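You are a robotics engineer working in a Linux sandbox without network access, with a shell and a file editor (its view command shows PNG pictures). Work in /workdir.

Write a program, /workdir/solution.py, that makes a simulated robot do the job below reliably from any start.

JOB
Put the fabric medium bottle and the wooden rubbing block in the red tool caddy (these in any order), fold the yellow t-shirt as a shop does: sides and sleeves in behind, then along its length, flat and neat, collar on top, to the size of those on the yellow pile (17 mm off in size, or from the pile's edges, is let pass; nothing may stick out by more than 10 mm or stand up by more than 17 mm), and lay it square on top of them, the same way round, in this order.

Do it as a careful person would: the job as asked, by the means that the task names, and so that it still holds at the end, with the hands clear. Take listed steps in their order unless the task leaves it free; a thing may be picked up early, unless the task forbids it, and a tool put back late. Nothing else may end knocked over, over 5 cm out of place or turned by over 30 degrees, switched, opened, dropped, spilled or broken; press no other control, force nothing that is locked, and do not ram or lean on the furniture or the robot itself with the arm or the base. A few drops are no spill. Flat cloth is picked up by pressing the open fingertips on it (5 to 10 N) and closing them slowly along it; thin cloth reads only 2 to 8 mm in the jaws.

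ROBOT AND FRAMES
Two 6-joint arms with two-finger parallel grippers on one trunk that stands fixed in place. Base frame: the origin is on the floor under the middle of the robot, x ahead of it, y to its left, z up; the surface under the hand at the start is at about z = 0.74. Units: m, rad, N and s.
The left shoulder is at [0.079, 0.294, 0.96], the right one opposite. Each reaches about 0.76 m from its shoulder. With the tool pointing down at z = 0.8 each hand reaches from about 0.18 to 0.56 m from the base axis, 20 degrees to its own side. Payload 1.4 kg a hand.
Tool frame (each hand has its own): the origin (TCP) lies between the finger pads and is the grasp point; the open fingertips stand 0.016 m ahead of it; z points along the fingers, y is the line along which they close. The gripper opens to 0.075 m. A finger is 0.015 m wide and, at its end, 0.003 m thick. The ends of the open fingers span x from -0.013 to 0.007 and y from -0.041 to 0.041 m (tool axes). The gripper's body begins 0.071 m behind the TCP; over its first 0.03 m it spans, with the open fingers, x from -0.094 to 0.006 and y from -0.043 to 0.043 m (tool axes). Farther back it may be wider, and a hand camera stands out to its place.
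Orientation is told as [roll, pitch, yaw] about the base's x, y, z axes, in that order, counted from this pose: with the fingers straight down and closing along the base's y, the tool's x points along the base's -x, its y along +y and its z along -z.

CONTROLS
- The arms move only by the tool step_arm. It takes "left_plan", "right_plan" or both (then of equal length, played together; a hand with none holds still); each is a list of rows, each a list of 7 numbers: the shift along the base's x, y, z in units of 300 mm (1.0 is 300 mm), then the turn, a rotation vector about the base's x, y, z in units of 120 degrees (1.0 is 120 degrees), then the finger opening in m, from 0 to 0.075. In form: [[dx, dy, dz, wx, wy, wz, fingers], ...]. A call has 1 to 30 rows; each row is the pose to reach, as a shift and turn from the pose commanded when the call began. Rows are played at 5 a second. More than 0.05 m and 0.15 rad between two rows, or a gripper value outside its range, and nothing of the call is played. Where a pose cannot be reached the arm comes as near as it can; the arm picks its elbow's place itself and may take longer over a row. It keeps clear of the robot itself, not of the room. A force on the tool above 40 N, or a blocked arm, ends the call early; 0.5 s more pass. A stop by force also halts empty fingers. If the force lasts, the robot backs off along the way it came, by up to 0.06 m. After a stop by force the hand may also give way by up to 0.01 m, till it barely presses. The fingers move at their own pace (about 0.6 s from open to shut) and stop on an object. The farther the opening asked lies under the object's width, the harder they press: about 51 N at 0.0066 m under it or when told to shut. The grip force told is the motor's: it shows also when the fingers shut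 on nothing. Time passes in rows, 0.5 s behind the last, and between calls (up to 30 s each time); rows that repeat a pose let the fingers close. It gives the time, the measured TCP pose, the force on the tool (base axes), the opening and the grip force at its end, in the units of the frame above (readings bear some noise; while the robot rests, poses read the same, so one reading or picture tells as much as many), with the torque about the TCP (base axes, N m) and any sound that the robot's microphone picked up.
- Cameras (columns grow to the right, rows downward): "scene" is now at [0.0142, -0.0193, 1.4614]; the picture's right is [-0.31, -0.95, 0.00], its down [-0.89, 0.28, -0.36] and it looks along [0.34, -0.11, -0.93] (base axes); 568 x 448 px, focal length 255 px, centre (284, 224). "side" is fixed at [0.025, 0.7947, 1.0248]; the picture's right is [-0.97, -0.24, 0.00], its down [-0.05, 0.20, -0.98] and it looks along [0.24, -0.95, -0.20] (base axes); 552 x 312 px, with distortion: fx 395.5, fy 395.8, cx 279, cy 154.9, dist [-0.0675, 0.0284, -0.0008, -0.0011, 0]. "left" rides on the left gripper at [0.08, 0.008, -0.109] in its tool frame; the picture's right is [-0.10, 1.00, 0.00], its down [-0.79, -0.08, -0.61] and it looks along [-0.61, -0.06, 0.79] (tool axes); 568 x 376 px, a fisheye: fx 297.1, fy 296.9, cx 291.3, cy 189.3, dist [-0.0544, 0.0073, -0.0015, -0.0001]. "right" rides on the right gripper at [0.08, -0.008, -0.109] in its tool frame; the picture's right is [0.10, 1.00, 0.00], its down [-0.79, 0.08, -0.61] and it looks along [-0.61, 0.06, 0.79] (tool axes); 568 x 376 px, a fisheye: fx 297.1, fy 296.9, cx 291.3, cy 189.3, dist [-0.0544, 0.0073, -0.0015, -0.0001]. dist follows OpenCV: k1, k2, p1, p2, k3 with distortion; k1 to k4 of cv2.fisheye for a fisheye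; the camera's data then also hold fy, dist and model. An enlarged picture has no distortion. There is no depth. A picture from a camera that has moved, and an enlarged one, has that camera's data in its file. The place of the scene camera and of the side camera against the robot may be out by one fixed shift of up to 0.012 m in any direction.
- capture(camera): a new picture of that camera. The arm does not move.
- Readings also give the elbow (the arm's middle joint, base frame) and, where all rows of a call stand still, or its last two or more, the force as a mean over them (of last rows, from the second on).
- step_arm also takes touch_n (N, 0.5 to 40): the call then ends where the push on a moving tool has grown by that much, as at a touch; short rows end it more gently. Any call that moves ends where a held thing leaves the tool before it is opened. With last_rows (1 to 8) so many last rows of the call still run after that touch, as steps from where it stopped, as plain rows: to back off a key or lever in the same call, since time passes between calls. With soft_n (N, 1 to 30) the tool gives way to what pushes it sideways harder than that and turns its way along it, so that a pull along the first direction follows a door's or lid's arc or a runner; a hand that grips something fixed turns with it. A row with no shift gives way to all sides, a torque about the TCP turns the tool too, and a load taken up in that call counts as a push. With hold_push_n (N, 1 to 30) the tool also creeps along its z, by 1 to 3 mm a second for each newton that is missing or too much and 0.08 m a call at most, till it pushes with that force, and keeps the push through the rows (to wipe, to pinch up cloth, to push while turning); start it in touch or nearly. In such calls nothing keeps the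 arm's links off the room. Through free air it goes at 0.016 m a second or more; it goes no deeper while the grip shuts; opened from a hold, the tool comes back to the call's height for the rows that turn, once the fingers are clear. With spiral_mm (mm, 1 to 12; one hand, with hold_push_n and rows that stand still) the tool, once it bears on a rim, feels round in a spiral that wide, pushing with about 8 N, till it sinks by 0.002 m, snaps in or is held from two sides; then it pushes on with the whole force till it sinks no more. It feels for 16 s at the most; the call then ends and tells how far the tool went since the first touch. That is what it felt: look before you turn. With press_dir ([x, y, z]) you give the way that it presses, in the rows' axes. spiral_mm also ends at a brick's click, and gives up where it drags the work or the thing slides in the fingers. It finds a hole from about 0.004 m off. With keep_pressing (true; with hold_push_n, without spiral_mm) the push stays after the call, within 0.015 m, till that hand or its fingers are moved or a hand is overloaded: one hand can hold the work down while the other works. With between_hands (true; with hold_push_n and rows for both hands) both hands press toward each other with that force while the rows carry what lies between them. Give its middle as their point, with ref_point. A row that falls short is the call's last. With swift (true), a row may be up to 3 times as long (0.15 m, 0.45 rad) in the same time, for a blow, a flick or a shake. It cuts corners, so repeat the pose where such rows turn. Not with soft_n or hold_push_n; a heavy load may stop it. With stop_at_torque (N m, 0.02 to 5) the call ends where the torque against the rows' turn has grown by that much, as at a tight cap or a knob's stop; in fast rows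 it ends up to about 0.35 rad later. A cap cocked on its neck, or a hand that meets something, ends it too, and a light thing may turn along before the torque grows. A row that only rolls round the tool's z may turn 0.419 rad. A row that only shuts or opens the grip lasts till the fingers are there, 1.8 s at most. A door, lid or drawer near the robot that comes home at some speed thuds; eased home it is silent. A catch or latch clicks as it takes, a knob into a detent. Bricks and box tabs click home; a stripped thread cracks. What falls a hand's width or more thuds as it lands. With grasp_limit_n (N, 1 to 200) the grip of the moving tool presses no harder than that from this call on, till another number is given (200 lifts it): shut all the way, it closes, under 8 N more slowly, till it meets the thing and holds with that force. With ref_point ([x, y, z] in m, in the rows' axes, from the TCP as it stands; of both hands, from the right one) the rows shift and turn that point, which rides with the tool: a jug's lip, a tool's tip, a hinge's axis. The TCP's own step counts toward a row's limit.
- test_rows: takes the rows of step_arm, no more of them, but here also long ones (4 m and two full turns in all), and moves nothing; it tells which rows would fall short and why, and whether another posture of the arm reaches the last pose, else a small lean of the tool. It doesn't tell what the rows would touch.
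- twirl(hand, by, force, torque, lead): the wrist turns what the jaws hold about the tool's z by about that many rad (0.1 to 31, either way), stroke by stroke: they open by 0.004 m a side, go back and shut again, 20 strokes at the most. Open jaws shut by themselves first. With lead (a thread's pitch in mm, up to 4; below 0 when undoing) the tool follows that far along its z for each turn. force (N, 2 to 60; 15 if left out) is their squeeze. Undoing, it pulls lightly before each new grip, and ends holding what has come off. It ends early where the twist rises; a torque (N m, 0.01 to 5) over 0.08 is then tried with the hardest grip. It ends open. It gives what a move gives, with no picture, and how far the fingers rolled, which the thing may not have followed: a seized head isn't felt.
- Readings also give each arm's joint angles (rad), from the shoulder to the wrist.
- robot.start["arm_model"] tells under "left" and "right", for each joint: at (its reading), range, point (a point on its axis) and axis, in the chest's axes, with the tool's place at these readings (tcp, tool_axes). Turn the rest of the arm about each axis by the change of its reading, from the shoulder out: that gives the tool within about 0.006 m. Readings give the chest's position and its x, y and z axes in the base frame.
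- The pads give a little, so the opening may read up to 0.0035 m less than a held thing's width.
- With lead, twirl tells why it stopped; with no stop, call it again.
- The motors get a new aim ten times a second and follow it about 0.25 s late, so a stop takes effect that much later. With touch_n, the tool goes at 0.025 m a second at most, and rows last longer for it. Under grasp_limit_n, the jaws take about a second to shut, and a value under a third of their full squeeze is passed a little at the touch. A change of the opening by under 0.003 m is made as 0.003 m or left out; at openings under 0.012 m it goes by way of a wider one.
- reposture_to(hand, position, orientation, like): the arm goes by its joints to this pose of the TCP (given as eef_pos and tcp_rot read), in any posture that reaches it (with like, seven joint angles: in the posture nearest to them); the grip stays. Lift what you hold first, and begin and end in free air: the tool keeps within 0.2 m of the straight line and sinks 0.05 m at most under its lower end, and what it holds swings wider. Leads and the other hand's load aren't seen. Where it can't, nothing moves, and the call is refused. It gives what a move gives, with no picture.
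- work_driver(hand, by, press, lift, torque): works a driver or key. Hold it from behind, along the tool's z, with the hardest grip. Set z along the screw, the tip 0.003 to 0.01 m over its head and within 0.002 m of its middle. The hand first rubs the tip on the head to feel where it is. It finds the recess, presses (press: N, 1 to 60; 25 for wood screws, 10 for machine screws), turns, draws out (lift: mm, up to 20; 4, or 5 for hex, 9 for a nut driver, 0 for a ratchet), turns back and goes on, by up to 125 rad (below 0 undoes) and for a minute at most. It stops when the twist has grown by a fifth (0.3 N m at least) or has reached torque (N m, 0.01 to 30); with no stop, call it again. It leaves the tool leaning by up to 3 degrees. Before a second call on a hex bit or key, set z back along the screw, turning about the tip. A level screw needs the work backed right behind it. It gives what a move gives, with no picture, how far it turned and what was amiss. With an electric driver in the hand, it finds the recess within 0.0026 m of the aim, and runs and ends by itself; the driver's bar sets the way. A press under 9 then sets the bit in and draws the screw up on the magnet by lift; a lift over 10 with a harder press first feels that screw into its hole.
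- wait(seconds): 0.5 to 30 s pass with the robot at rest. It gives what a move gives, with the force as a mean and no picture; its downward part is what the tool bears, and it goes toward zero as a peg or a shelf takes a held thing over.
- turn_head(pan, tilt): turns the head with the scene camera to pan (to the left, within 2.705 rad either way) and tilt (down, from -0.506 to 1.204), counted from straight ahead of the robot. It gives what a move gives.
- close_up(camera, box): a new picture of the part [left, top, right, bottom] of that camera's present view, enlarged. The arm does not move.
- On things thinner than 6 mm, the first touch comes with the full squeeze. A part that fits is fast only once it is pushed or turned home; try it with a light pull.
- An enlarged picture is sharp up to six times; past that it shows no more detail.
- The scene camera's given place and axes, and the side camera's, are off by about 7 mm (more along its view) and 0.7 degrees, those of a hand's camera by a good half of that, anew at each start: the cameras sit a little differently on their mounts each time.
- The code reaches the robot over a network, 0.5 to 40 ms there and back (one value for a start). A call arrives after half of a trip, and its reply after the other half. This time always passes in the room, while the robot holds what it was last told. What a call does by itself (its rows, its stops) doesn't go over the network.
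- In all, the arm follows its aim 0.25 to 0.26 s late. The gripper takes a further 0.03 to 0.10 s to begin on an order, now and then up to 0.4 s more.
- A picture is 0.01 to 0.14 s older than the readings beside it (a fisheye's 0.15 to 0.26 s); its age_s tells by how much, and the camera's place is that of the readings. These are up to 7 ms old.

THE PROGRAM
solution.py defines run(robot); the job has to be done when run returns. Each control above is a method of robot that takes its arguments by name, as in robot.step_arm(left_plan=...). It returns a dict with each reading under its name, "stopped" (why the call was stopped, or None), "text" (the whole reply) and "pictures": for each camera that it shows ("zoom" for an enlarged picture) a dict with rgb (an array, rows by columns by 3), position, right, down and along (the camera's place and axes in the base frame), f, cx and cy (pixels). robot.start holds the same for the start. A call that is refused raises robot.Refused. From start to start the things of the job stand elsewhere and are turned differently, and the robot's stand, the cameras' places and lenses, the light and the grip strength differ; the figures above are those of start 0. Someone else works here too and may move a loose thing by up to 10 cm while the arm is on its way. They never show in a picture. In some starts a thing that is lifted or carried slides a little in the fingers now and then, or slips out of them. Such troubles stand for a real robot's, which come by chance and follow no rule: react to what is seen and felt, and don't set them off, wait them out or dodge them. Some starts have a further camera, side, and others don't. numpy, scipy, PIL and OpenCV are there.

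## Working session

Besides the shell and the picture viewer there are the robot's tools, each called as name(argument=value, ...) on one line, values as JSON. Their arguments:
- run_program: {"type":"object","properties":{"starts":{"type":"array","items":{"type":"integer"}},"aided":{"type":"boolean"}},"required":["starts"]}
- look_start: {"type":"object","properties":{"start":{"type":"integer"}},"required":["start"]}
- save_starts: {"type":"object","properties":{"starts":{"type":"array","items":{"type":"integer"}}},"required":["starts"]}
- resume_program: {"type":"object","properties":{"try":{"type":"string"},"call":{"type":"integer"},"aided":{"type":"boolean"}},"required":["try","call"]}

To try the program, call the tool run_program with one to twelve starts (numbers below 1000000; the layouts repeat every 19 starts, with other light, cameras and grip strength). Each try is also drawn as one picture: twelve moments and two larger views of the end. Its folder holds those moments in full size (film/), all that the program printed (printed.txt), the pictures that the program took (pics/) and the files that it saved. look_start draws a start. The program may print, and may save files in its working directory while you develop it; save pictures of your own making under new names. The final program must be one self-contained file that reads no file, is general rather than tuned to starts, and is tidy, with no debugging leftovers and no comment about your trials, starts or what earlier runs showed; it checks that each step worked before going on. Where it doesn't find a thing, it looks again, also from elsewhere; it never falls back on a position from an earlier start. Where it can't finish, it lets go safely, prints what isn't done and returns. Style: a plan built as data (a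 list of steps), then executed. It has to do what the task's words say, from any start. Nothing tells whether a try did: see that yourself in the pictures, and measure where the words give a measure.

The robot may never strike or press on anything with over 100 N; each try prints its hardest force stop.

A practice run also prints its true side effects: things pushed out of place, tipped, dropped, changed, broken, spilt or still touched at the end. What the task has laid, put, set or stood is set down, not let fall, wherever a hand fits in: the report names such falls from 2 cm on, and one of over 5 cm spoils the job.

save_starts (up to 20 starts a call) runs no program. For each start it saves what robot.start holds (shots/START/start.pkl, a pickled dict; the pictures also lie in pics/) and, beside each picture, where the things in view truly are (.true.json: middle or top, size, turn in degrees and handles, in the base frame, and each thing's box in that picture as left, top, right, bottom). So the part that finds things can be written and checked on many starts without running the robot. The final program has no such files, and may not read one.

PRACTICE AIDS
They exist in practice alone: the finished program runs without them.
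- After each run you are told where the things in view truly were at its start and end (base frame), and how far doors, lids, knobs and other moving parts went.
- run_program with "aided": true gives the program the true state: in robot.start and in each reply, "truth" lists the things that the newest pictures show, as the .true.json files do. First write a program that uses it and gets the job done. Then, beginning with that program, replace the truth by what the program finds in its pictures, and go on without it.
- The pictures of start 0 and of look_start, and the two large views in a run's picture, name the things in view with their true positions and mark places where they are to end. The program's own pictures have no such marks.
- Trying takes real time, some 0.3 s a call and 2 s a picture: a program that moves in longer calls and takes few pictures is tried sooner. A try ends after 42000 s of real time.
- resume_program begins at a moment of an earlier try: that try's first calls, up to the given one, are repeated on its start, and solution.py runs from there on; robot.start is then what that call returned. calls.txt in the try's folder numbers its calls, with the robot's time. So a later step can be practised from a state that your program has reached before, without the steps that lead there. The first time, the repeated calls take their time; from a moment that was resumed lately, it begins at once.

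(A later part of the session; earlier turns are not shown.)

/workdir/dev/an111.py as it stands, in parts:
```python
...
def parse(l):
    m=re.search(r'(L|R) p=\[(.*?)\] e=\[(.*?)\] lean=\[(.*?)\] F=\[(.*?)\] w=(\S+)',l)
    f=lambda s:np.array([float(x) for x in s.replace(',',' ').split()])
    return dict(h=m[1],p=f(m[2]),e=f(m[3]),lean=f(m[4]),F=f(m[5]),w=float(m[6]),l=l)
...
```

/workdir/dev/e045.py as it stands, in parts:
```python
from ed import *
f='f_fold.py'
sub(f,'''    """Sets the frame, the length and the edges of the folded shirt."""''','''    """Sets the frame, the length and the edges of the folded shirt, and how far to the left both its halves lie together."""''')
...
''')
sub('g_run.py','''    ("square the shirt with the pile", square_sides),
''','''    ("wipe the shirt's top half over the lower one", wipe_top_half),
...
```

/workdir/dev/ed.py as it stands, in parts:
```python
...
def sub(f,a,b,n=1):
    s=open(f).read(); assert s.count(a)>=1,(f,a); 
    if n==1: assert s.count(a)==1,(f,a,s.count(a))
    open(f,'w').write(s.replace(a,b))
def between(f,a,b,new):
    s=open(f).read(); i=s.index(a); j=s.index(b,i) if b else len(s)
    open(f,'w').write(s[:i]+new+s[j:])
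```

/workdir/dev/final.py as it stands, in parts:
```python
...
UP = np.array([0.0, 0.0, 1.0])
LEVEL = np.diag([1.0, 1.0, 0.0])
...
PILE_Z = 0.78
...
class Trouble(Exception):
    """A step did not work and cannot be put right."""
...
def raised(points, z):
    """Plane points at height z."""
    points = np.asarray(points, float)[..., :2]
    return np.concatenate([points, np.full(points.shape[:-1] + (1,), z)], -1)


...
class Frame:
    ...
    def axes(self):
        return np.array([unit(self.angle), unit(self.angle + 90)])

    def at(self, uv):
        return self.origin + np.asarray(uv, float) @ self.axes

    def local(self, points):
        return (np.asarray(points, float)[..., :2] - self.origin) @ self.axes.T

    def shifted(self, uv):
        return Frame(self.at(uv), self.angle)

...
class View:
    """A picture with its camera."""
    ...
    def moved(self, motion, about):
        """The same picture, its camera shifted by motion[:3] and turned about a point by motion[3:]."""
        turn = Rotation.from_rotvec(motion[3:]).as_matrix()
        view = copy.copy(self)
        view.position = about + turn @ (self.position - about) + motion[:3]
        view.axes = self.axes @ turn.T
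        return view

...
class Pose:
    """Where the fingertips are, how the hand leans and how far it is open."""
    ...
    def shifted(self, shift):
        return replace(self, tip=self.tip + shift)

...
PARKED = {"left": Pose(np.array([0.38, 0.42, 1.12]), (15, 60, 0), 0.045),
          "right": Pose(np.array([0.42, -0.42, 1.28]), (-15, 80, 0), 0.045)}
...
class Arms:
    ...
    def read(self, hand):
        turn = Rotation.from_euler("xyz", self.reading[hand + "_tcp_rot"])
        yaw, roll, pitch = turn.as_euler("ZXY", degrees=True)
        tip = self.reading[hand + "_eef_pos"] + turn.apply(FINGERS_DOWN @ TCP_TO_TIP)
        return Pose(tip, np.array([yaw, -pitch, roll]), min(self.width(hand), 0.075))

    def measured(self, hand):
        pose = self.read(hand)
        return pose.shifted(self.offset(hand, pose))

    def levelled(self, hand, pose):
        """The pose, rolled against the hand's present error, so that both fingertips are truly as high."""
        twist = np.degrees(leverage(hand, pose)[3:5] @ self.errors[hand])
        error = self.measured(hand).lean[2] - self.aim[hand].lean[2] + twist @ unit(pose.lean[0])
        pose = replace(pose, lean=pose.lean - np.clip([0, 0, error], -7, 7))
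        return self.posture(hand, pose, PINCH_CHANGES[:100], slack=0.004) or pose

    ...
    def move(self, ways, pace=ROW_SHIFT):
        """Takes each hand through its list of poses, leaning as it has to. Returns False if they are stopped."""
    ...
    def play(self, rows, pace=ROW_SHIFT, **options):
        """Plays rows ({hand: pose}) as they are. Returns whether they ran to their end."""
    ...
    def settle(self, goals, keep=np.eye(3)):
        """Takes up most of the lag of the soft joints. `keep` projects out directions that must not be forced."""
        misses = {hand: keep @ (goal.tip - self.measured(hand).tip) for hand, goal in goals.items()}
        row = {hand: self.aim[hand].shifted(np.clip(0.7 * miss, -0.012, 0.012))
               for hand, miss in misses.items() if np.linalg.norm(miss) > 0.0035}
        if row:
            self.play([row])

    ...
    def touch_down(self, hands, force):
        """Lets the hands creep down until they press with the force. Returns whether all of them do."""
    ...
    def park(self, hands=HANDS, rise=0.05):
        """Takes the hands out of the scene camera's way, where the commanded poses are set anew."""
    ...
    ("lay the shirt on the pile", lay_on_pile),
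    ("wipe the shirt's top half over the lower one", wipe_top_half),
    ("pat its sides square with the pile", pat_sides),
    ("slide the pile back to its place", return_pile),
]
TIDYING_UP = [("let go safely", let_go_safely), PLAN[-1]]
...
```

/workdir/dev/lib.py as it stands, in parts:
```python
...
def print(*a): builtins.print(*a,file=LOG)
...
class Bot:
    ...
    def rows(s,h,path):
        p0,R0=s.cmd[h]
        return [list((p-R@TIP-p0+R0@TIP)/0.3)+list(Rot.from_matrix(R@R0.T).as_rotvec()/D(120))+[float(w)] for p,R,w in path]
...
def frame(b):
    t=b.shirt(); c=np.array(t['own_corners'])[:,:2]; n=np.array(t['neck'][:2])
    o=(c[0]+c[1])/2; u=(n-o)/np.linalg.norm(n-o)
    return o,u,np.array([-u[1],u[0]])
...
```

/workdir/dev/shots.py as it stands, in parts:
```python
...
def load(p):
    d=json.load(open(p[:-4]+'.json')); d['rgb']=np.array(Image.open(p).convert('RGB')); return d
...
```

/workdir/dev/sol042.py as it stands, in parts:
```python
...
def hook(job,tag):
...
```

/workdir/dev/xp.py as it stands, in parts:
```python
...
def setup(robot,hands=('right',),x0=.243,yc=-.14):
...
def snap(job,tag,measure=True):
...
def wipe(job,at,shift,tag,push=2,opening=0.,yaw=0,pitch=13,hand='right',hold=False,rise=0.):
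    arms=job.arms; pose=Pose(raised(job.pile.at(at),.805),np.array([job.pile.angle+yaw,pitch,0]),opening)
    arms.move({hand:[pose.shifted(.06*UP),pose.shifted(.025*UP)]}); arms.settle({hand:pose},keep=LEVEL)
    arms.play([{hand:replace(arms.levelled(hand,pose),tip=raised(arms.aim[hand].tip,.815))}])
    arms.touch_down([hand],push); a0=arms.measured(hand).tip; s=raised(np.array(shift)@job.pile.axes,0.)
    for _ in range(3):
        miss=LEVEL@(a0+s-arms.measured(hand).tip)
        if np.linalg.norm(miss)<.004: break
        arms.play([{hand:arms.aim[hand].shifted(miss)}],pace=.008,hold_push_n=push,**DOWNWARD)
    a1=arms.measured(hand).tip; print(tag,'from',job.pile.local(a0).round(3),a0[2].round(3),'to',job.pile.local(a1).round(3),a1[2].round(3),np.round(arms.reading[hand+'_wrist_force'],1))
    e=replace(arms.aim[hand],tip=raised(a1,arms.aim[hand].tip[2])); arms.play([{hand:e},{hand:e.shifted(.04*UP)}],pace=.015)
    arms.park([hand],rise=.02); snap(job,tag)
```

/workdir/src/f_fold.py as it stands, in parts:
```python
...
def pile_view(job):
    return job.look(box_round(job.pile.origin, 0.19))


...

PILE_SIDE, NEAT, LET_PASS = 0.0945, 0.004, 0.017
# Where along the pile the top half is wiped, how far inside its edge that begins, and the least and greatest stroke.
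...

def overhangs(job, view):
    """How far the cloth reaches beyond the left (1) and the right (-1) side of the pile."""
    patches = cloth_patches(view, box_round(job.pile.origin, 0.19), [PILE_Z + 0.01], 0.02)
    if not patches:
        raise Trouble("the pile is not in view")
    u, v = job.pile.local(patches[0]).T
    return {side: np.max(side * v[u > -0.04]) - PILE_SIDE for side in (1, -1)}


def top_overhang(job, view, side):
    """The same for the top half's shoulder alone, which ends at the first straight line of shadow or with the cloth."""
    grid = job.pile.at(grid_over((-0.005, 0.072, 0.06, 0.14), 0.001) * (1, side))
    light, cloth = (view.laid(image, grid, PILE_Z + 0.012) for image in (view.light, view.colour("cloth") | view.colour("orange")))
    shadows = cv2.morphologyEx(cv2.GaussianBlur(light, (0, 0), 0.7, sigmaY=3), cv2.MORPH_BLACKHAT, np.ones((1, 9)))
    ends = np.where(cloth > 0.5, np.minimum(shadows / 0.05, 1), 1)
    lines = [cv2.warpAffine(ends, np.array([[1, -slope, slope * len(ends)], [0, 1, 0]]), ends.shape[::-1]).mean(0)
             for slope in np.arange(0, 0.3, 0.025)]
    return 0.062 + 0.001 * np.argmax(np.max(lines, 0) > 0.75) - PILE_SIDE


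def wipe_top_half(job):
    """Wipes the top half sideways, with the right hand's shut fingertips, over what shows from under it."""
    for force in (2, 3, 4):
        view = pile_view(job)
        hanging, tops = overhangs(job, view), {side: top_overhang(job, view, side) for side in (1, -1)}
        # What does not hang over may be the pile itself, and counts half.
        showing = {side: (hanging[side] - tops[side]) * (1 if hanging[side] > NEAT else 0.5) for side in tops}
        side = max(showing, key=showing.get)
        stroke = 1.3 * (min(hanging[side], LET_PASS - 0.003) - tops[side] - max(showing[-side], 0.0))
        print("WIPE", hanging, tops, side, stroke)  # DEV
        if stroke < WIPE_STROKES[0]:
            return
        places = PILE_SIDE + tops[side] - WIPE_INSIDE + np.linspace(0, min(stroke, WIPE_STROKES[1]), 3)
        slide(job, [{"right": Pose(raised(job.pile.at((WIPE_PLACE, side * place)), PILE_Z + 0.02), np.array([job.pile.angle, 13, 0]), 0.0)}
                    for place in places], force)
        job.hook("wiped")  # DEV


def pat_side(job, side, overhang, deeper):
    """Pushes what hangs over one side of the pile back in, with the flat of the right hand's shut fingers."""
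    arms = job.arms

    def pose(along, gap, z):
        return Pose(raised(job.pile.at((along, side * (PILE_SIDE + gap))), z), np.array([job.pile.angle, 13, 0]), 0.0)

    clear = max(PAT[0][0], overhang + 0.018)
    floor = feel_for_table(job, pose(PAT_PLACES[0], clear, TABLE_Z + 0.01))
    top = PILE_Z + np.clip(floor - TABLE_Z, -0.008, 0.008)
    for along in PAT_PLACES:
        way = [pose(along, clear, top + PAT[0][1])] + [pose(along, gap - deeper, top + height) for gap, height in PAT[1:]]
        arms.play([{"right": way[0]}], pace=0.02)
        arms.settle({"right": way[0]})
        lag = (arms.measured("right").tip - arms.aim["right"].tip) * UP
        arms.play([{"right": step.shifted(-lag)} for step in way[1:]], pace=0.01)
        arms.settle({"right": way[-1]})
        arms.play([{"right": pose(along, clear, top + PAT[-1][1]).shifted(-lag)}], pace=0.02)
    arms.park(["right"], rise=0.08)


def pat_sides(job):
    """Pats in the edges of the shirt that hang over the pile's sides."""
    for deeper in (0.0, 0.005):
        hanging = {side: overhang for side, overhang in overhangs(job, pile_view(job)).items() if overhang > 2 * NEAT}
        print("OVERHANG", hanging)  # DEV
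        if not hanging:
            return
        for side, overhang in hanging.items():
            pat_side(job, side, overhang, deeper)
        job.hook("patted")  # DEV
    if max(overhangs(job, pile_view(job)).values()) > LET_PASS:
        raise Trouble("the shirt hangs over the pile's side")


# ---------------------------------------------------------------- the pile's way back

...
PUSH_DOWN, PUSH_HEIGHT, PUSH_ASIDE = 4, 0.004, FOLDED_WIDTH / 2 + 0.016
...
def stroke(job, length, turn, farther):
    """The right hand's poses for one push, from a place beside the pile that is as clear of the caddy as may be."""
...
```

```bash
cd /workdir; cat runs/050_start139/printed.txt | cut -c1-220; grep -n "" runs/050_start139/calls.txt | sed -n 265,320p | awk '{printf "%s ",$0} NR%4==0{print ""}'; cat runs/050_start139/log*.txt 2>/dev/null | cut -c1-200 | head -30
```

```text
laid: u -122 107 v -114 92 top 0.816 mid [0.335, -0.103, 0.793] neck [0.447, -0.1] hem [[0.444, -0.079], [0.422, -0.154]] pile [0.357, -0.099, 0.771]
wiped: u -122 106 v -114 92 top 0.816 mid [0.335, -0.103, 0.793] neck [0.447, -0.1] hem [[0.444, -0.079], [0.422, -0.154]] pile [0.357, -0.099, 0.771]
wiped: u -122 106 v -114 92 top 0.816 mid [0.335, -0.103, 0.793] neck [0.447, -0.1] hem [[0.444, -0.08], [0.422, -0.154]] pile [0.357, -0.099, 0.771]
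wiped: u -119 109 v -117 92 top 0.814 mid [0.337, -0.106, 0.792] neck [0.449, -0.106] hem [[0.445, -0.083], [0.423, -0.159]] pile [0.357, -0.099, 0.771]
patted: u -119 108 v -110 92 top 0.818 mid [0.337, -0.106, 0.793] neck [0.449, -0.104] hem [[0.445, -0.082], [0.422, -0.157]] pile [0.357, -0.099, 0.771]
patted: u -123 104 v -102 98 top 0.82 mid [0.336, -0.104, 0.793] neck [0.448, -0.097] hem [[0.442, -0.074], [0.424, -0.151]] pile [0.356, -0.096, 0.771]
265:265 280.6 s step_arm 266:266 281.7 s step_arm 267:267 282.9 s step_arm 268:268 284.0 s step_arm 
269:269 285.1 s step_arm 270:270 286.2 s step_arm 271:271 287.6 s step_arm 272:272 287.7 s test_rows 
273:273 291.0 s step_arm 274:274 291.8 s reposture_to 275:275 291.8 s close_up 276:276 292.4 s close_up 
277:277 292.7 s test_rows 278:278 296.1 s step_arm 279:279 296.8 s step_arm 280:280 297.9 s step_arm 
281:281 299.1 s step_arm 282:282 300.2 s step_arm 283:283 301.3 s step_arm 284:284 302.5 s step_arm 
285:285 303.6 s step_arm 286:286 304.7 s step_arm 287:287 305.9 s step_arm 288:288 306.6 s step_arm 
289:289 307.3 s step_arm 290:290 308.0 s step_arm 291:291 309.4 s step_arm 292:292 309.5 s test_rows 
293:293 313.2 s step_arm 294:294 313.9 s reposture_to 295:295 314.0 s close_up 296:296 314.5 s close_up 
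297:297 314.7 s test_rows 298:298 318.1 s step_arm 299:299 318.8 s step_arm 300:300 319.9 s step_arm 
301:301 321.1 s step_arm 302:302 322.2 s step_arm 303:303 323.3 s step_arm 304:304 324.5 s step_arm 
305:305 325.6 s step_arm 306:306 326.7 s step_arm 307:307 327.4 s step_arm 308:308 328.2 s step_arm 
309:309 328.9 s step_arm 310:310 330.2 s step_arm 311:311 330.3 s test_rows 312:312 333.6 s step_arm 
313:313 334.4 s reposture_to 314:314 334.4 s close_up 315:315 335.2 s close_up 316:316 335.4 s test_rows 
317:317 338.2 s step_arm 318:318 338.9 s step_arm 319:319 340.8 s step_arm 320:320 341.9 s step_arm 
#1 t=None rt=1 look_round capture {'camera': 'scene'}
#2 t=None rt=2 look<pile_view close_up {'camera': 'scene', 'box': [215, 177, 401, 350]}
#4 t=266.1 rt=9 move<approach n=13 R p=[ 0.3788 -0.1658  0.8781] e=[-3 -2  3] lean=[-1 13 -1] F=[-0.4, 0.6, 2.8] w=0.0452 g=0.1
#5 t=None rt=11 sight<home_in capture {'camera': 'right'}
   > register (array([-9.9,  5.3,  1.2, -0.8,  1.7,  1. ]), 688)
#6 t=None rt=14 sight capture {'camera': 'right'}
   > register (array([ 2.7, -4.5, -0. , -1. ,  0.1,  0.2]), 506)
errors right [-0.0071  0.0008  0.001 ]
#8 t=270.7 rt=22 move<park n=13 R p=[ 0.4161 -0.4236  1.275 ] e=[-4 -4 -5] lean=[-17  79   0] F=[-1.9, 1.7, -4.0] w=0.0452 g=0.0
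#9 t=271.4 rt=23 park reposture_to {'hand': 'right', 'position': [0.40531957576642885, -0.42182000556755306, 1.2874622222121186], 'orientation': [1.942890293094024e-16, -1.3962634015954636, -0.2617993
#10 t=None rt=24  close_up {'camera': 'scene', 'box': [223, 183, 389, 339]}
laid: u -122 107 v -114 92 top 0.816 mid [0.335, -0.103, 0.793] neck [0.447, -0.1] hem [[0.444, -0.079], [0.422, -0.154]] pile [0.357, -0.099, 0.771]
#11 t=None rt=26 look<pile_view close_up {'camera': 'scene', 'box': [215, 177, 401, 350]}
WIPE {1: np.float64(-0.002495505329208364), -1: np.float64(0.019778499062350463)} {1: np.float64(-0.0005000000000000004), -1: np.float64(0.005500000000000005)} -1 0.011049999999999997
#13 t=275.4 rt=34 move<slide n=14 R p=[ 0.3883 -0.163   0.8383] e=[-4 -3  3] lean=[ 0 12 -1] F=[0.1, -0.1, 2.0] w=0.0 g=35.8
#14 t=276.1 rt=35 slide<wipe_top_half n=1 R p=[ 0.3882 -0.1641  0.818 ] e=[-4 -4  3] lean=[-1 12  1] F=[-0.9, 0.6, 2.8] w=0.0 g=35.9
#15 t=277.2 rt=37 touch_down<press_along n=3 R p=[ 0.3913 -0.1615  0.8163] e=[-1 -2  6] lean=[-1 13  2] F=[0.5, -1.0, 2.7] w=0.0 g=35.7
#16 t=278.4 rt=40 touch_down<press_along n=3 R p=[ 0.3917 -0.1613  0.8132] e=[ 0 -2  6] lean=[-1 13  2] F=[0.5, -0.4, 3.3] w=0.0 g=36.1
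#17 t=279.5 rt=42 touch_down<press_along n=3 R p=[ 0.3915 -0.1616  0.8113] e=[ 0 -2  6] lean=[-1 13  2] F=[-0.1, 0.4, 2.9] w=0.0 g=35.6
#18 t=280.6 rt=44 touch_down<press_along n=3 R p=[ 0.3919 -0.1614  0.8088] e=[ 0 -2  6] lean=[-1 13  2] F=[0.1, 1.0, 3.9] w=0.0 g=35.8
#19 t=281.7 rt=46 touch_down<press_along n=3 R p=[ 0.3919 -0.1612  0.8064] e=[ 0 -1  6] lean=[-1 13  2] F=[-1.0, 1.0, 3.7] w=0.0 g=36.2
#20 t=282.9 rt=85 touch_down<press_along n=3 R p=[ 0.3911 -0.1617  0.8046] e=[-1 -2  6] lean=[-1 13  2] F=[-0.8, 0.2, 2.8] w=0.0 g=35.8
#21 t=284.0 rt=143 touch_down<press_along n=3 R p=[ 0.3914 -0.1614  0.8023] e=[-1 -2  6] lean=[-1 13  2] F=[-0.4, 0.5, 3.1] w=0.0 g=35.1
#22 t=285.1 rt=180 touch_down<press_along n=3 R p=[ 0.3914 -0.1613  0.8003] e=[-1 -1  6] lean=[-1 13  2] F=[-0.6, -0.3, 3.6] w=0.0 g=36.4
#23 t=286.2 rt=200 touch_down<press_along n=3 R p=[ 0.3914 -0.1613  0.7979] e=[-1 -2  6] lean=[-1 13  2] F=[0.3, 0.8, 3.6] w=0.0 g=35.9
#24 t=287.6 rt=221 press_along<slide n=4 R p=[ 0.3946 -0.1609  0.8328] e=[3 0 1] lean=[-1 14  2] F=[1.0, 0.9, -3.1] w=0.0 g=35.6
#26 t=291.0 rt=227 move<park n=14 R p=[ 0.4169 -0.4219  1.2801] e=[-3 -2  0] lean=[-16  79   0] F=[-1.7, 1.3, -4.4] w=0.0447 g=0.0
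#27 t=291.8 rt=228 park<slide reposture_to {'hand': 'right', 'position': [0.40531957576642885, -0.42182000556755306, 1.2874622222121186], 'orientation': [1.942890293094024e-16, -1.3962634015954636, -0
#28 t=None rt=230 wipe_top_half close_up {'camera': 'scene', 'box': [223, 183, 389, 339]}
wiped: u -122 106 v -114 92 top 0.816 mid [0.335, -0.103, 0.793] neck [0.447, -0.1] hem [[0.444, -0.079], [0.422, -0.154]] pile [0.357, -0.099, 0.771]
```

View /workdir/runs/050_start139/xp.png

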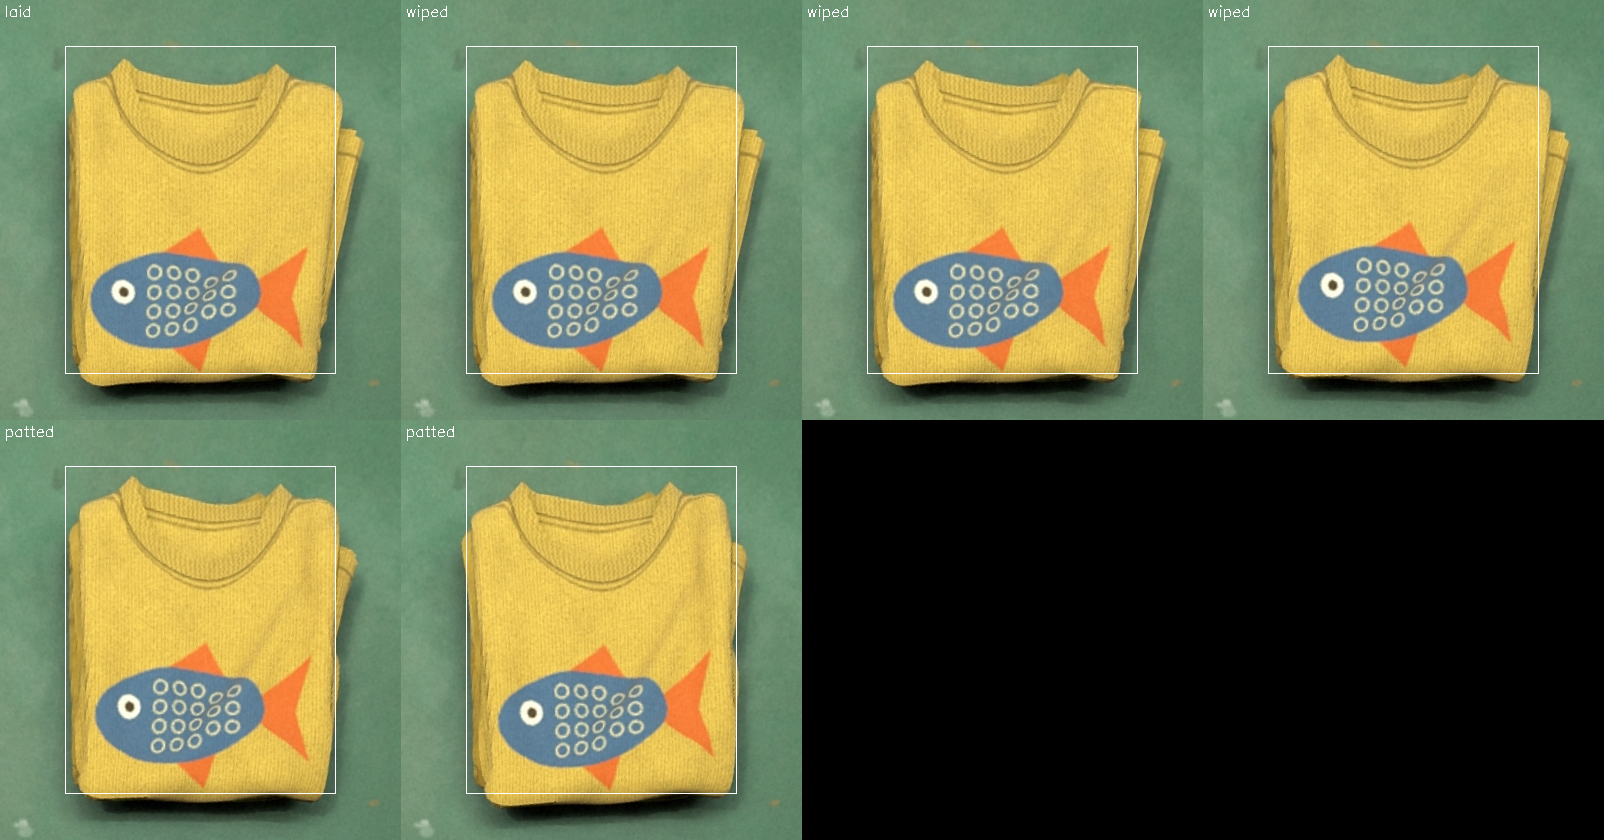

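```bash
cd /workdir; cat runs/050_start139/log*.txt | cut -c1-170 | sed -n 31,75p | grep -v "park\|close_up"; echo; cat runs/049_start139/log*.txt | cut -c1-170 | sed -n 12,26p| grep -v "park\|close_up"
```

```text
WIPE {1: np.float64(-0.002495505329208364), -1: np.float64(0.019778499062350463)} {1: np.float64(-0.0005000000000000004), -1: np.float64(0.007500000000000007)} -1 0.00844
#31 t=296.1 rt=239 move<slide n=14 R p=[ 0.3877 -0.1623  0.838 ] e=[-4  0  3] lean=[ 0 12 -1] F=[-1.2, 1.2, 2.6] w=0.0 g=45.5
#32 t=296.8 rt=240 slide<wipe_top_half n=1 R p=[ 0.3903 -0.1632  0.8171] e=[-2 -1  2] lean=[-1 12  2] F=[-0.5, 0.7, 2.1] w=0.0 g=46.1
#33 t=297.9 rt=243 touch_down<press_along n=3 R p=[ 0.3927 -0.1608  0.813 ] e=[1 1 6] lean=[-1 13  2] F=[-1.6, -0.3, 4.1] w=0.0 g=46.0
#34 t=299.1 rt=244 touch_down<press_along n=3 R p=[ 0.3933 -0.1609  0.8098] e=[1 1 6] lean=[-1 13  2] F=[-1.2, 0.6, 1.7] w=0.0 g=45.6
#35 t=300.2 rt=246 touch_down<press_along n=3 R p=[ 0.3932 -0.1609  0.8068] e=[1 1 6] lean=[-1 13  2] F=[-1.0, 0.6, 3.5] w=0.0 g=45.6
#36 t=301.3 rt=248 touch_down<press_along n=3 R p=[ 0.3937 -0.1608  0.803 ] e=[2 1 6] lean=[-1 13  2] F=[-1.2, 0.5, 3.5] w=0.0 g=45.2
#37 t=302.5 rt=263 touch_down<press_along n=3 R p=[ 0.3935 -0.1606  0.8   ] e=[2 1 6] lean=[-1 13  2] F=[-0.3, -0.1, 2.1] w=0.0 g=44.5
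#38 t=303.6 rt=282 touch_down<press_along n=3 R p=[ 0.3936 -0.1606  0.7961] e=[2 1 6] lean=[-1 13  2] F=[-0.3, -0.1, 3.3] w=0.0 g=45.0
#39 t=304.7 rt=303 touch_down<press_along n=3 R p=[ 0.3935 -0.1605  0.7935] e=[2 1 6] lean=[-1 13  2] F=[-0.4, -0.3, 3.9] w=0.0 g=44.7
#40 t=305.9 rt=322 touch_down<press_along n=3 R p=[ 0.3933 -0.1605  0.7929] e=[1 1 6] lean=[-1 13  2] F=[-0.9, 0.3, 6.1] w=0.0 g=44.6
#41 t=306.6 rt=335 press_along<slide n=1 R p=[ 0.3935 -0.1617  0.7921] e=[2 4 6] lean=[-1 13  3] F=[3.2, 2.9, 4.9] w=0.0 g=45.0
#42 t=307.3 rt=349 press_along<slide n=1 R p=[ 0.3941 -0.1639  0.7923] e=[3 9 6] lean=[-2 13  4] F=[4.0, 4.8, 5.4] w=0.0 g=46.6
#43 t=308.0 rt=363 press_along<slide n=1 R p=[ 0.3936 -0.165   0.7923] e=[ 3 13  6] lean=[-2 13  5] F=[4.9, 4.8, 6.0] w=0.0 g=45.9
#44 t=309.4 rt=393 press_along<slide n=4 R p=[ 0.3973 -0.1614  0.8283] e=[4 4 2] lean=[-1 13  3] F=[0.6, 1.0, -4.0] w=0.0 g=46.0
wiped: u -122 106 v -114 92 top 0.816 mid [0.335, -0.103, 0.793] neck [0.447, -0.1] hem [[0.444, -0.08], [0.422, -0.154]] pile [0.357, -0.099, 0.771]
WIPE {1: np.float64(-0.002495505329208364), -1: np.float64(0.019778499062350463)} {1: np.float64(-0.0005000000000000004), -1: np.float64(0.003500000000000003)} -1 0.01364
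#51 t=318.1 rt=411 move<slide n=14 R p=[ 0.3876 -0.1615  0.838 ] e=[-4 -4  3] lean=[ 0 12 -1] F=[0.0, -1.2, 2.8] w=0.0 g=46.4
#52 t=318.8 rt=413 slide<wipe_top_half n=1 R p=[ 0.3892 -0.1621  0.8178] e=[-3 -4  3] lean=[-1 12  2] F=[-1.6, -0.2, 3.0] w=0.0 g=45.6
#53 t=319.9 rt=415 touch_down<press_along n=3 R p=[ 0.3914 -0.16    0.8133] e=[-1 -2  6] lean=[-1 13  2] F=[-0.2, 1.6, 2.6] w=0.0 g=45.7
#54 t=321.1 rt=417 touch_down<press_along n=3 R p=[ 0.3914 -0.1593  0.8083] e=[-1 -2  6] lean=[-1 13  2] F=[-0.9, 0.3, 3.1] w=0.0 g=45.9
#55 t=322.2 rt=422 touch_down<press_along n=3 R p=[ 0.3918 -0.1598  0.8041] e=[ 0 -2  6] lean=[-1 13  2] F=[-0.9, -0.1, 3.1] w=0.0 g=46.0
#56 t=323.3 rt=430 touch_down<press_along n=3 R p=[ 0.3917 -0.1597  0.7997] e=[ 0 -2  6] lean=[-1 13  2] F=[0.0, 0.1, 2.7] w=0.0 g=46.2
#57 t=324.5 rt=456 touch_down<press_along n=3 R p=[ 0.3917 -0.1599  0.7949] e=[ 0 -2  6] lean=[-1 13  2] F=[-0.5, 0.6, 4.1] w=0.0 g=45.5
#58 t=325.6 rt=483 touch_down<press_along n=3 R p=[ 0.3914 -0.1599  0.7922] e=[-1 -2  6] lean=[-1 13  2] F=[-0.7, 0.8, 6.6] w=0.0 g=45.4
#59 t=326.7 rt=511 touch_down<press_along n=3 R p=[ 0.3914 -0.1599  0.792 ] e=[-1 -2  6] lean=[-1 13  2] F=[-0.6, 0.7, 7.3] w=0.0 g=45.6
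#60 t=327.4 rt=532 press_along<slide n=1 R p=[ 0.3917 -0.1612  0.7914] e=[0 3 6] lean=[-1 13  4] F=[3.7, 3.4, 7.8] w=0.0 g=45.7
#61 t=328.2 rt=556 press_along<slide n=1 R p=[ 0.3924 -0.1658  0.7917] e=[ 1 11  6] lean=[-2 13  6] F=[4.2, 4.6, 6.1] w=0.0 g=46.2
#62 t=328.9 rt=582 press_along<slide n=1 R p=[ 0.3927 -0.1723  0.7916] e=[ 3 12  6] lean=[-2 13  6] F=[3.4, 5.7, 5.1] w=0.0 g=45.8
#63 t=330.2 rt=620 press_along<slide n=4 R p=[ 0.3938 -0.1711  0.8261] e=[1 1 0] lean=[-1 13  3] F=[0.8, -0.1, -3.6] w=0.0 g=45.9
wiped: u -119 109 v -117 92 top 0.814 mid [0.337, -0.106, 0.792] neck [0.449, -0.106] hem [[0.445, -0.083], [0.423, -0.159]] pile [0.357, -0.099, 0.771]
OVERHANG {-1: np.float64(0.02279353258780735)}
#70 t=338.2 rt=682 move<feel_for_table n=11 R p=[ 0.4282 -0.2342  0.8622] e=[ 2 -5  2] lean=[ 0 14  0] F=[-5.5, -1.3, -2.0] w=0.0 g=46.3
#71 t=338.9 rt=683 settle<feel_for_table n=1 R p=[ 0.4267 -0.2292  0.8612] e=[ 2 -3  1] lean=[-1 13  0] F=[3.2, -0.3, 0.6] w=0.0 g=46.4
#72 t=340.8 rt=691 feel_for_table<pat_side n=7 R p=[ 0.4233 -0.2267  0.7607] e=[-1  0  1] lean=[-1 12  1] F=[-1.2, 1.4, 3.1] w=0.0 g=45.9
#73 t=341.9 rt=700 touch_down<feel_for_table n=3 R p=[ 0.4251 -0.2262  0.756 ] e=[1 0 6] lean=[-1 13  1] F=[-1.2, 0.1, 4.2] w=0.0 g=46.1

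laid: u -123 107 v -114 92 top 0.816 mid [0.335, -0.103, 0.793] neck [0.447, -0.1] hem [[0.444, -0.079], [0.422, -0.154]] pile [0.357, -0.099, 0.771]
#12 t=275.2 rt=35 move n=13 R p=[ 0.3822 -0.1583  0.8338] e=[-5 -5  4] lean=[ 0 12 -1] F=[0.1, -0.1, 1.8] w=0.0 g=35.8
#13 t=275.9 rt=36 settle n=1 R p=[ 0.3893 -0.1535  0.8314] e=[-1 -3  1] lean=[ 0 13  0] F=[-5.6, -3.1, 0.8] w=0.0 g=35.9
#14 t=276.6 rt=37  n=1 R p=[ 0.388  -0.1541  0.8177] e=[-3 -4  3] lean=[-1 12  1] F=[-1.6, -0.2, 3.1] w=0.0 g=35.9
#15 t=277.7 rt=40 touch_down n=3 R p=[ 0.3894 -0.1523  0.8147] e=[-1 -2  6] lean=[-1 13  2] F=[0.5, 1.2, 2.9] w=0.0 g=36.0
#16 t=278.9 rt=42 touch_down n=3 R p=[ 0.3895 -0.1521  0.8125] e=[-1 -2  6] lean=[-1 13  2] F=[-1.3, -0.5, 2.2] w=0.0 g=36.3
#17 t=280.0 rt=44 touch_down n=3 R p=[ 0.3896 -0.1522  0.81  ] e=[-1 -2  6] lean=[-1 13  2] F=[0.2, -0.1, 2.6] w=0.0 g=35.9
#18 t=281.1 rt=54 touch_down n=3 R p=[ 0.3895 -0.1521  0.8084] e=[-1 -2  6] lean=[-1 13  2] F=[-1.0, 1.0, 3.6] w=0.0 g=36.2
#19 t=282.3 rt=76 touch_down n=3 R p=[ 0.3892 -0.1522  0.8064] e=[-1 -2  6] lean=[-1 13  2] F=[-1.3, 0.0, 3.6] w=0.0 g=35.5
#20 t=283.4 rt=98 touch_down n=3 R p=[ 0.3895 -0.152   0.8037] e=[-1 -1  6] lean=[-1 13  2] F=[-0.4, 0.6, 3.5] w=0.0 g=35.9
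#21 t=284.5 rt=123 touch_down n=3 R p=[ 0.3894 -0.1522  0.8012] e=[-1 -2  6] lean=[-1 13  2] F=[-0.6, 0.5, 3.1] w=0.0 g=35.8
#22 t=285.7 rt=147 touch_down n=3 R p=[ 0.3894 -0.1522  0.7993] e=[-1 -2  6] lean=[-1 13  2] F=[0.2, 0.5, 3.2] w=0.0 g=36.0
#23 t=286.8 rt=171 touch_down n=3 R p=[ 0.3889 -0.1522  0.7968] e=[-2 -2  6] lean=[-1 13  2] F=[0.2, 0.6, 3.8] w=0.0 g=35.6
#24 t=287.9 rt=206  n=3 R p=[ 0.3897 -0.1623  0.7939] e=[0 6 6] lean=[-2 13  4] F=[5.0, 5.0, 1.7] w=0.0 g=35.7
#25 t=288.9 rt=235  n=2 R p=[ 0.3894 -0.1663  0.7931] e=[ 0 10  6] lean=[-2 13  5] F=[3.4, 4.6, 2.9] w=0.0 g=36.2
```

```bash
cd /workdir; cat >> dev/xp.py <<'EOF'
def wipe2(job,at,stroke,rise,tag,opening=0.,yaw=0):
    arms=job.arms; hand='right'; pose=Pose(raised(job.pile.at(at),PILE_Z+.024),np.array([job.pile.angle+yaw,13,0]),opening)
    arms.move({hand:[pose.shifted(.06*UP),pose.shifted(.02*UP)]}); arms.settle({hand:pose},keep=LEVEL)
    arms.play([{hand:replace(arms.levelled(hand,pose),tip=raised(arms.aim[hand].tip,pose.tip[2]))}])
    arms.touch_down([hand],5); a0=arms.measured(hand).tip; s=raised(stroke*job.pile.axes[1],0.)
    arms.play([{hand:replace(arms.aim[hand],tip=a0+rise*UP)}]); zs=[arms.measured(hand).tip[2]]
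    for _ in range(3):
        miss=LEVEL@(a0+s-arms.measured(hand).tip)
        if np.linalg.norm(miss)<.003: break
        arms.play([{hand:arms.aim[hand].shifted(miss)}],pace=.008); zs.append(arms.measured(hand).tip[2])
    a1=arms.measured(hand).tip; print(tag,'from',job.pile.local(a0).round(3),a0[2].round(4),'to',job.pile.local(a1).round(3),np.round(zs,4),np.round(arms.reading[hand+'_wrist_force'],1))
    arms.park([hand],rise=.04); snap(job,tag)
EOF
cat > solution.py <<'EOF'
import sys; sys.path.insert(0,'/workdir/dev')
from xp import *
def run(robot):
    if robot.start['clock']<1: return
    job=setup(robot); snap(job,'laid')
    wipe2(job,(.04,-.056),-.02,.005,'a r5')
    wipe2(job,(.04,.03),.02,.002,'b l2')
    wipe2(job,(.04,-.056),-.02,.002,'c r2')
EOF
```

```text
(no output)
```

resume_program(try="044_start139", call=247, aided=true)

```text
start 139: the program ran to its end; ended at 318 s after 52 calls; force stops 0; side effects: tee pile was pushed out of place; picture: runs/051_start139/film.png
truly, at the start (base frame, m): fabric medium bottle middle [0.325, 0.129, 0.79], turned -53.0 degrees; tool caddy top [0.398, 0.245, 0.744], turned -90.0 degrees; wooden rubbing block middle [0.465, 0.129, 0.757], turned -59.0 degrees; yellow t-shirt middle [0.474, -0.14, 0.742], its own corners (two of the hem, then the upper outer ends) [[0.243, 0.027, 0.742], [0.243, -0.306, 0.742], [0.589, -0.392, 0.743], [0.589, 0.112, 0.743]], the middle of its top edge [0.677, -0.14, 0.742], 100% lying open; red tool caddy middle [0.398, 0.245, 0.76], turned -90.0 degrees
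truly, at the end (base frame, m): fabric medium bottle middle [0.353, 0.263, 0.794], turned -10.0 degrees; tool caddy top [0.398, 0.245, 0.744], turned -90.0 degrees; wooden rubbing block middle [0.44, 0.242, 0.761], turned -80.0 degrees; yellow t-shirt middle [0.337, -0.108, 0.793], its own corners (two of the hem, then the upper outer ends) [[0.444, -0.08, 0.791], [0.422, -0.158, 0.791], [0.384, -0.051, 0.791], [0.367, -0.172, 0.801]], the middle of its top edge [0.447, -0.12, 0.785], 27% lying open; red tool caddy middle [0.398, 0.245, 0.76], turned -90.0 degrees
laid: u -123 107 v -114 92 top 0.816 mid [0.335, -0.103, 0.793] neck [0.447, -0.1] hem [[0.444, -0.079], [0.422, -0.154]] pile [0.357, -0.099, 0.771]
a r5 from [ 0.042 -0.054] 0.7935 to [ 0.042 -0.074] [0.7991 0.8001 0.8008] [-4.8 -0.5  0. ]
a r5: u -120 107 v -114 92 top 0.816 mid [0.336, -0.105, 0.793] neck [0.446, -0.111] hem [[0.444, -0.079], [0.422, -0.155]] pile [0.357, -0.099, 0.771]
b l2 from [0.041 0.032] 0.7941 to [0.043 0.051] [0.7968 0.7999] [-6.1 -5.2  0.6]
b l2: u -119 108 v -114 92 top 0.816 mid [0.336, -0.105, 0.793] neck [0.447, -0.109] hem [[0.444, -0.079], [0.422, -0.155]] pile [0.357, -0.099, 0.771]
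c r2 from [ 0.043 -0.053] 0.7931 to [ 0.043 -0.072] [0.7967 0.7976 0.7966] [5.7 3.2 0.2]
c r2: u -119 109 v -116 92 top 0.815 mid [0.337, -0.108, 0.793] neck [0.447, -0.12] hem [[0.444, -0.08], [0.422, -0.158]] pile [0.357, -0.099, 0.771]
```

run_program(starts=[0], aided=true)

```text
start 0: the program ran to its end; ended at 0 s after 0 calls; force stops 0; side effects: none; picture: runs/052_start0/film.png
truly, at the start (base frame, m): fabric medium bottle middle [0.211, 0.114, 0.79], turned -95.0 degrees; tool caddy top [0.348, 0.245, 0.744], turned -90.0 degrees; wooden rubbing block middle [0.313, 0.108, 0.757], turned -74.0 degrees; yellow t-shirt middle [0.424, -0.14, 0.742], its own corners (two of the hem, then the upper outer ends) [[0.193, 0.027, 0.742], [0.193, -0.306, 0.742], [0.539, -0.392, 0.743], [0.539, 0.112, 0.743]], the middle of its top edge [0.627, -0.14, 0.742], 100% lying open; red tool caddy middle [0.348, 0.245, 0.76], turned -90.0 degrees
truly, at the end (base frame, m): fabric medium bottle middle [0.211, 0.114, 0.79], turned -95.0 degrees; tool caddy top [0.348, 0.245, 0.744], turned -90.0 degrees; wooden rubbing block middle [0.313, 0.108, 0.757], turned -74.0 degrees; yellow t-shirt middle [0.424, -0.14, 0.742], its own corners (two of the hem, then the upper outer ends) [[0.193, 0.027, 0.742], [0.193, -0.306, 0.742], [0.539, -0.392, 0.743], [0.539, 0.112, 0.743]], the middle of its top edge [0.627, -0.14, 0.742], 100% lying open; red tool caddy middle [0.348, 0.245, 0.76], turned -90.0 degrees
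```

```bash
cd /workdir; cp dev/sol044_final.py solution.py; ls runs | tail -2
```

```text
051_start139
052_start0
```

View /workdir/runs/051_start139/xp.png

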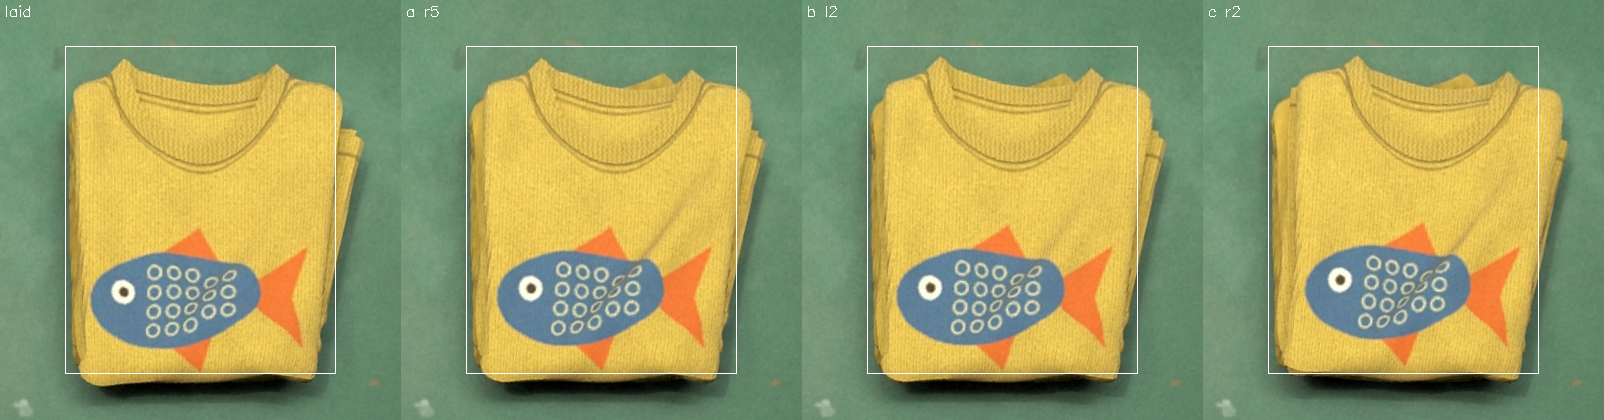

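```bash
cd /workdir; cat > dev/e046.py <<'EOF'
from ed import *
f='f_fold.py'
between(f,'PILE_SIDE, NEAT, LET_PASS =','def overhangs(job, view):','''# Half the pile's width, and how far the shirt may hang over it: without being patted, and at the most.
PILE_SIDE, NEAT, LET_PASS = 0.0945, 0.012, 0.017
# Where along the pile its sides are patted, and the way of the shut fingers as (distance from its side, height over it).
PAT_PLACES = (0.075, 0.04, 0.0)
PAT = [(0.036, -0.002), (0.014, -0.001), (-0.003, 0.005)]
# Where along the pile the top half is wiped, and how far inside its edge. It follows a part of the stroke.
WIPE_PLACE, WIPE_INSIDE, WIPE_FOLLOWED, LONGEST_WIPE = 0.04, 0.038, 0.55, 0.024


def feel_down(job, pose):
    """Sets the right fingertips down at a pose, level. Returns the height at which they meet something."""
    arms = job.arms
    arms.move({"right": [pose.shifted(0.11 * UP)]})
    arms.settle({"right": pose}, keep=LEVEL)
    arms.play([{"right": replace(arms.levelled("right", pose), tip=raised(arms.aim["right"].tip, pose.tip[2] + 0.01))}], pace=0.015)
    arms.touch_down(["right"], PUSH_DOWN)
    return arms.measured("right").tip[2]


def over_pile(job, along, aside, z):
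    """The right hand with its fingers shut, at a place in the pile's frame."""
    return Pose(raised(job.pile.at((along, aside)), z), np.array([job.pile.angle, 13, 0]), 0.0)


''')
s=open(f).read(); i=s.index('def top_overhang('); j=s.index('def wipe_top_half('); top=s[i:j]
between(f,'def top_overhang(','def pat_side(','')
sub(f,'''        return Pose(raised(job.pile.at((along, side * (PILE_SIDE + gap))), z), np.array([job.pile.angle, 13, 0]), 0.0)
''','''        return over_pile(job, along, side * (PILE_SIDE + gap), z)
''')
sub(f,'feel_for_table','feel_down',n=2)
sub(f,'if overhang > 2 * NEAT}','if overhang > NEAT}')
top=top.replace('"""The same for the top half\'s shoulder alone, which ends at the first straight line of shadow or with the cloth."""','"""How far the top half hangs over one side of the pile. It ends at the first straight line of shadow, or with the cloth."""')
sub(f,'''# ---------------------------------------------------------------- the pile's way back''',top+'''def barest_side(job):
    """The side on which most shows from under the top half: how far that half hangs over there, and how far it should go."""
    view = pile_view(job)
    hanging, tops = overhangs(job, view), {side: top_overhang(job, view, side) for side in (1, -1)}
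    # What does not hang over may be the pile itself, and counts half.
    bare = {side: max(hanging[side] - tops[side], 0.0) * (1 if hanging[side] > 0.004 else 0.5) for side in tops}
    side = max(bare, key=bare.get)
    print("WIPE", hanging, tops)  # DEV
    return side, tops[side], min(hanging[side], NEAT) - tops[side] - bare[-side]


def wipe_top_half(job):
    """Wipes the top half sideways over what shows from under it, so lightly that the lower half stays where it is."""
    arms = job.arms
    side, overhang, way = barest_side(job)
    for eased in (0.004, 0.002, 0.001, 0.0):
        if way < 0.006:
            return
        feel_down(job, over_pile(job, WIPE_PLACE, side * (PILE_SIDE + overhang - WIPE_INSIDE), PILE_Z + 0.014))
        start = arms.measured("right").tip + eased * UP
        end = start + raised(side * min(way / WIPE_FOLLOWED, LONGEST_WIPE) * job.pile.axes[1], 0.0)
        arms.play([{"right": replace(arms.aim["right"], tip=start)}])
        for _ in range(3):
            arms.play([{"right": arms.aim["right"].shifted(LEVEL @ (end - arms.measured("right").tip))}], pace=0.008)
        arms.park(["right"])
        job.hook("wiped")  # DEV
        side, overhang, way = barest_side(job)
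    if way > 0.012:
        raise Trouble("the lower half sticks out")


# ---------------------------------------------------------------- the pile's way back''')
sub('g_run.py','''    ("wipe the shirt's top half over the lower one", wipe_top_half),
    ("pat its sides square with the pile", pat_sides),
''','''    ("pat its sides square with the pile", pat_sides),
    ("wipe its top half over the lower one", wipe_top_half),
''')
EOF
cd src && PYTHONPATH=/workdir/dev python3 ../dev/e046.py && cd .. && sh dev/build.sh && python3 -m pyflakes dev/final.py 2>&1 | head; grep -n "feel_down\|feel_for" main.py; sed -n 1,200p dev/dry.py | grep -n "square_sides\|pat_side\|lay_on\|collar_miss\|fold_row\|overhangs" ; cd dev; cat > un10.py <<'EOF'
from un5 import *
import pickle
class FA:
    def __init__(s): s.aim={'right':PARKED['right']}; s.reading={}
    def move(s,w,*a,**k): s.aim.update({h:p[-1] for h,p in w.items()})
    def settle(s,*a,**k): pass
    def play(s,rows,**k): s.aim.update(rows[-1]); print('  ',rows[-1]['right'].tip.round(3),end='')
    def levelled(s,h,p): return p
    def touch_down(s,*a): return True
    def measured(s,h): return s.aim[h]
    def park(s,*a,**k): print()
for c in pickle.load(open('un6.pkl','rb')):
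    v=View(load(c['laid'][0])); v=v.moved(c['err'],v.position); job=types.SimpleNamespace(pile=c['pile'],look=lambda b:v,arms=FA(),hook=lambda t:None)
    print(c['s'],np.round(barest_side(job),3))
    if c['s']=='140':
        for fn in (wipe_top_half,pat_sides):
            try: fn(job)
            except Trouble as e: print(e)
EOF
python3 un10.py
```

```text
python3.13: No module named pyflakes
1546:def feel_down(job, pose):
1578:    floor = feel_down(job, pose(PAT_PLACES[0], clear, TABLE_Z + 0.01))
1634:        feel_down(job, over_pile(job, WIPE_PLACE, side * (PILE_SIDE + overhang - WIPE_INSIDE), PILE_Z + 0.014))
1711:        floor = feel_down(job, poses[0])
134 [-1.    -0.003  0.014]
138 [-1.     0.001  0.   ]
139 [-1.     0.006  0.006]
140 [ 1.    -0.009  0.02 ]
   [ 0.399 -0.029  0.804]   [ 0.399 -0.029  0.808]   [ 0.4   -0.005  0.808]   [ 0.4   -0.005  0.808]   [ 0.4   -0.005  0.808]
   [ 0.399 -0.029  0.804]   [ 0.399 -0.029  0.806]   [ 0.4   -0.005  0.806]   [ 0.4   -0.005  0.806]   [ 0.4   -0.005  0.806]
   [ 0.399 -0.029  0.804]   [ 0.399 -0.029  0.805]   [ 0.4   -0.005  0.805]   [ 0.4   -0.005  0.805]   [ 0.4   -0.005  0.805]
   [ 0.399 -0.029  0.804]   [ 0.399 -0.029  0.804]   [ 0.4   -0.005  0.804]   [ 0.4   -0.005  0.804]   [ 0.4   -0.005  0.804]
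the lower half sticks out
141 [ 1.    -0.008  0.005]
143 [ 1.    -0.012  0.005]
109 [ 1.     0.001 -0.001]
114 [-1.    -0.001  0.001]
116 [ 1.     0.012 -0.001]
118 [ 1.     0.011 -0.002]
126 [-1.     0.014 -0.002]
```

```bash
cd /workdir; cp -r src dev/src_053; cp dev/final.py solution.py; cp dev/final.py dev/sol053_final.py; python3 -c "
import ast,sys,builtins
src=open('solution.py').read(); t=ast.parse(src)
import importlib.util as u; sp=u.spec_from_file_location('s','solution.py'); m=u.module_from_spec(sp); sys.modules['s']=m; sp.loader.exec_module(m)
names={n.id for n in ast.walk(t) if isinstance(n,ast.Name) and isinstance(n.ctx,ast.Load)}
stores={n.id for n in ast.walk(t) if isinstance(n,ast.Name) and not isinstance(n.ctx,ast.Load)}|{a.arg for a in ast.walk(t) if isinstance(a,ast.arg)}|{n.name for n in ast.walk(t) if isinstance(n,(ast.FunctionDef,ast.ExceptHandler))}
print('undefined',names-stores-set(dir(m))-set(dir(builtins))); print('unused',[n for n in dir(m) if n not in names and not n.startswith('__')])"; grep -c "hook\|DEV" solution.py
```

```text
undefined set()
unused ['run']
0
```

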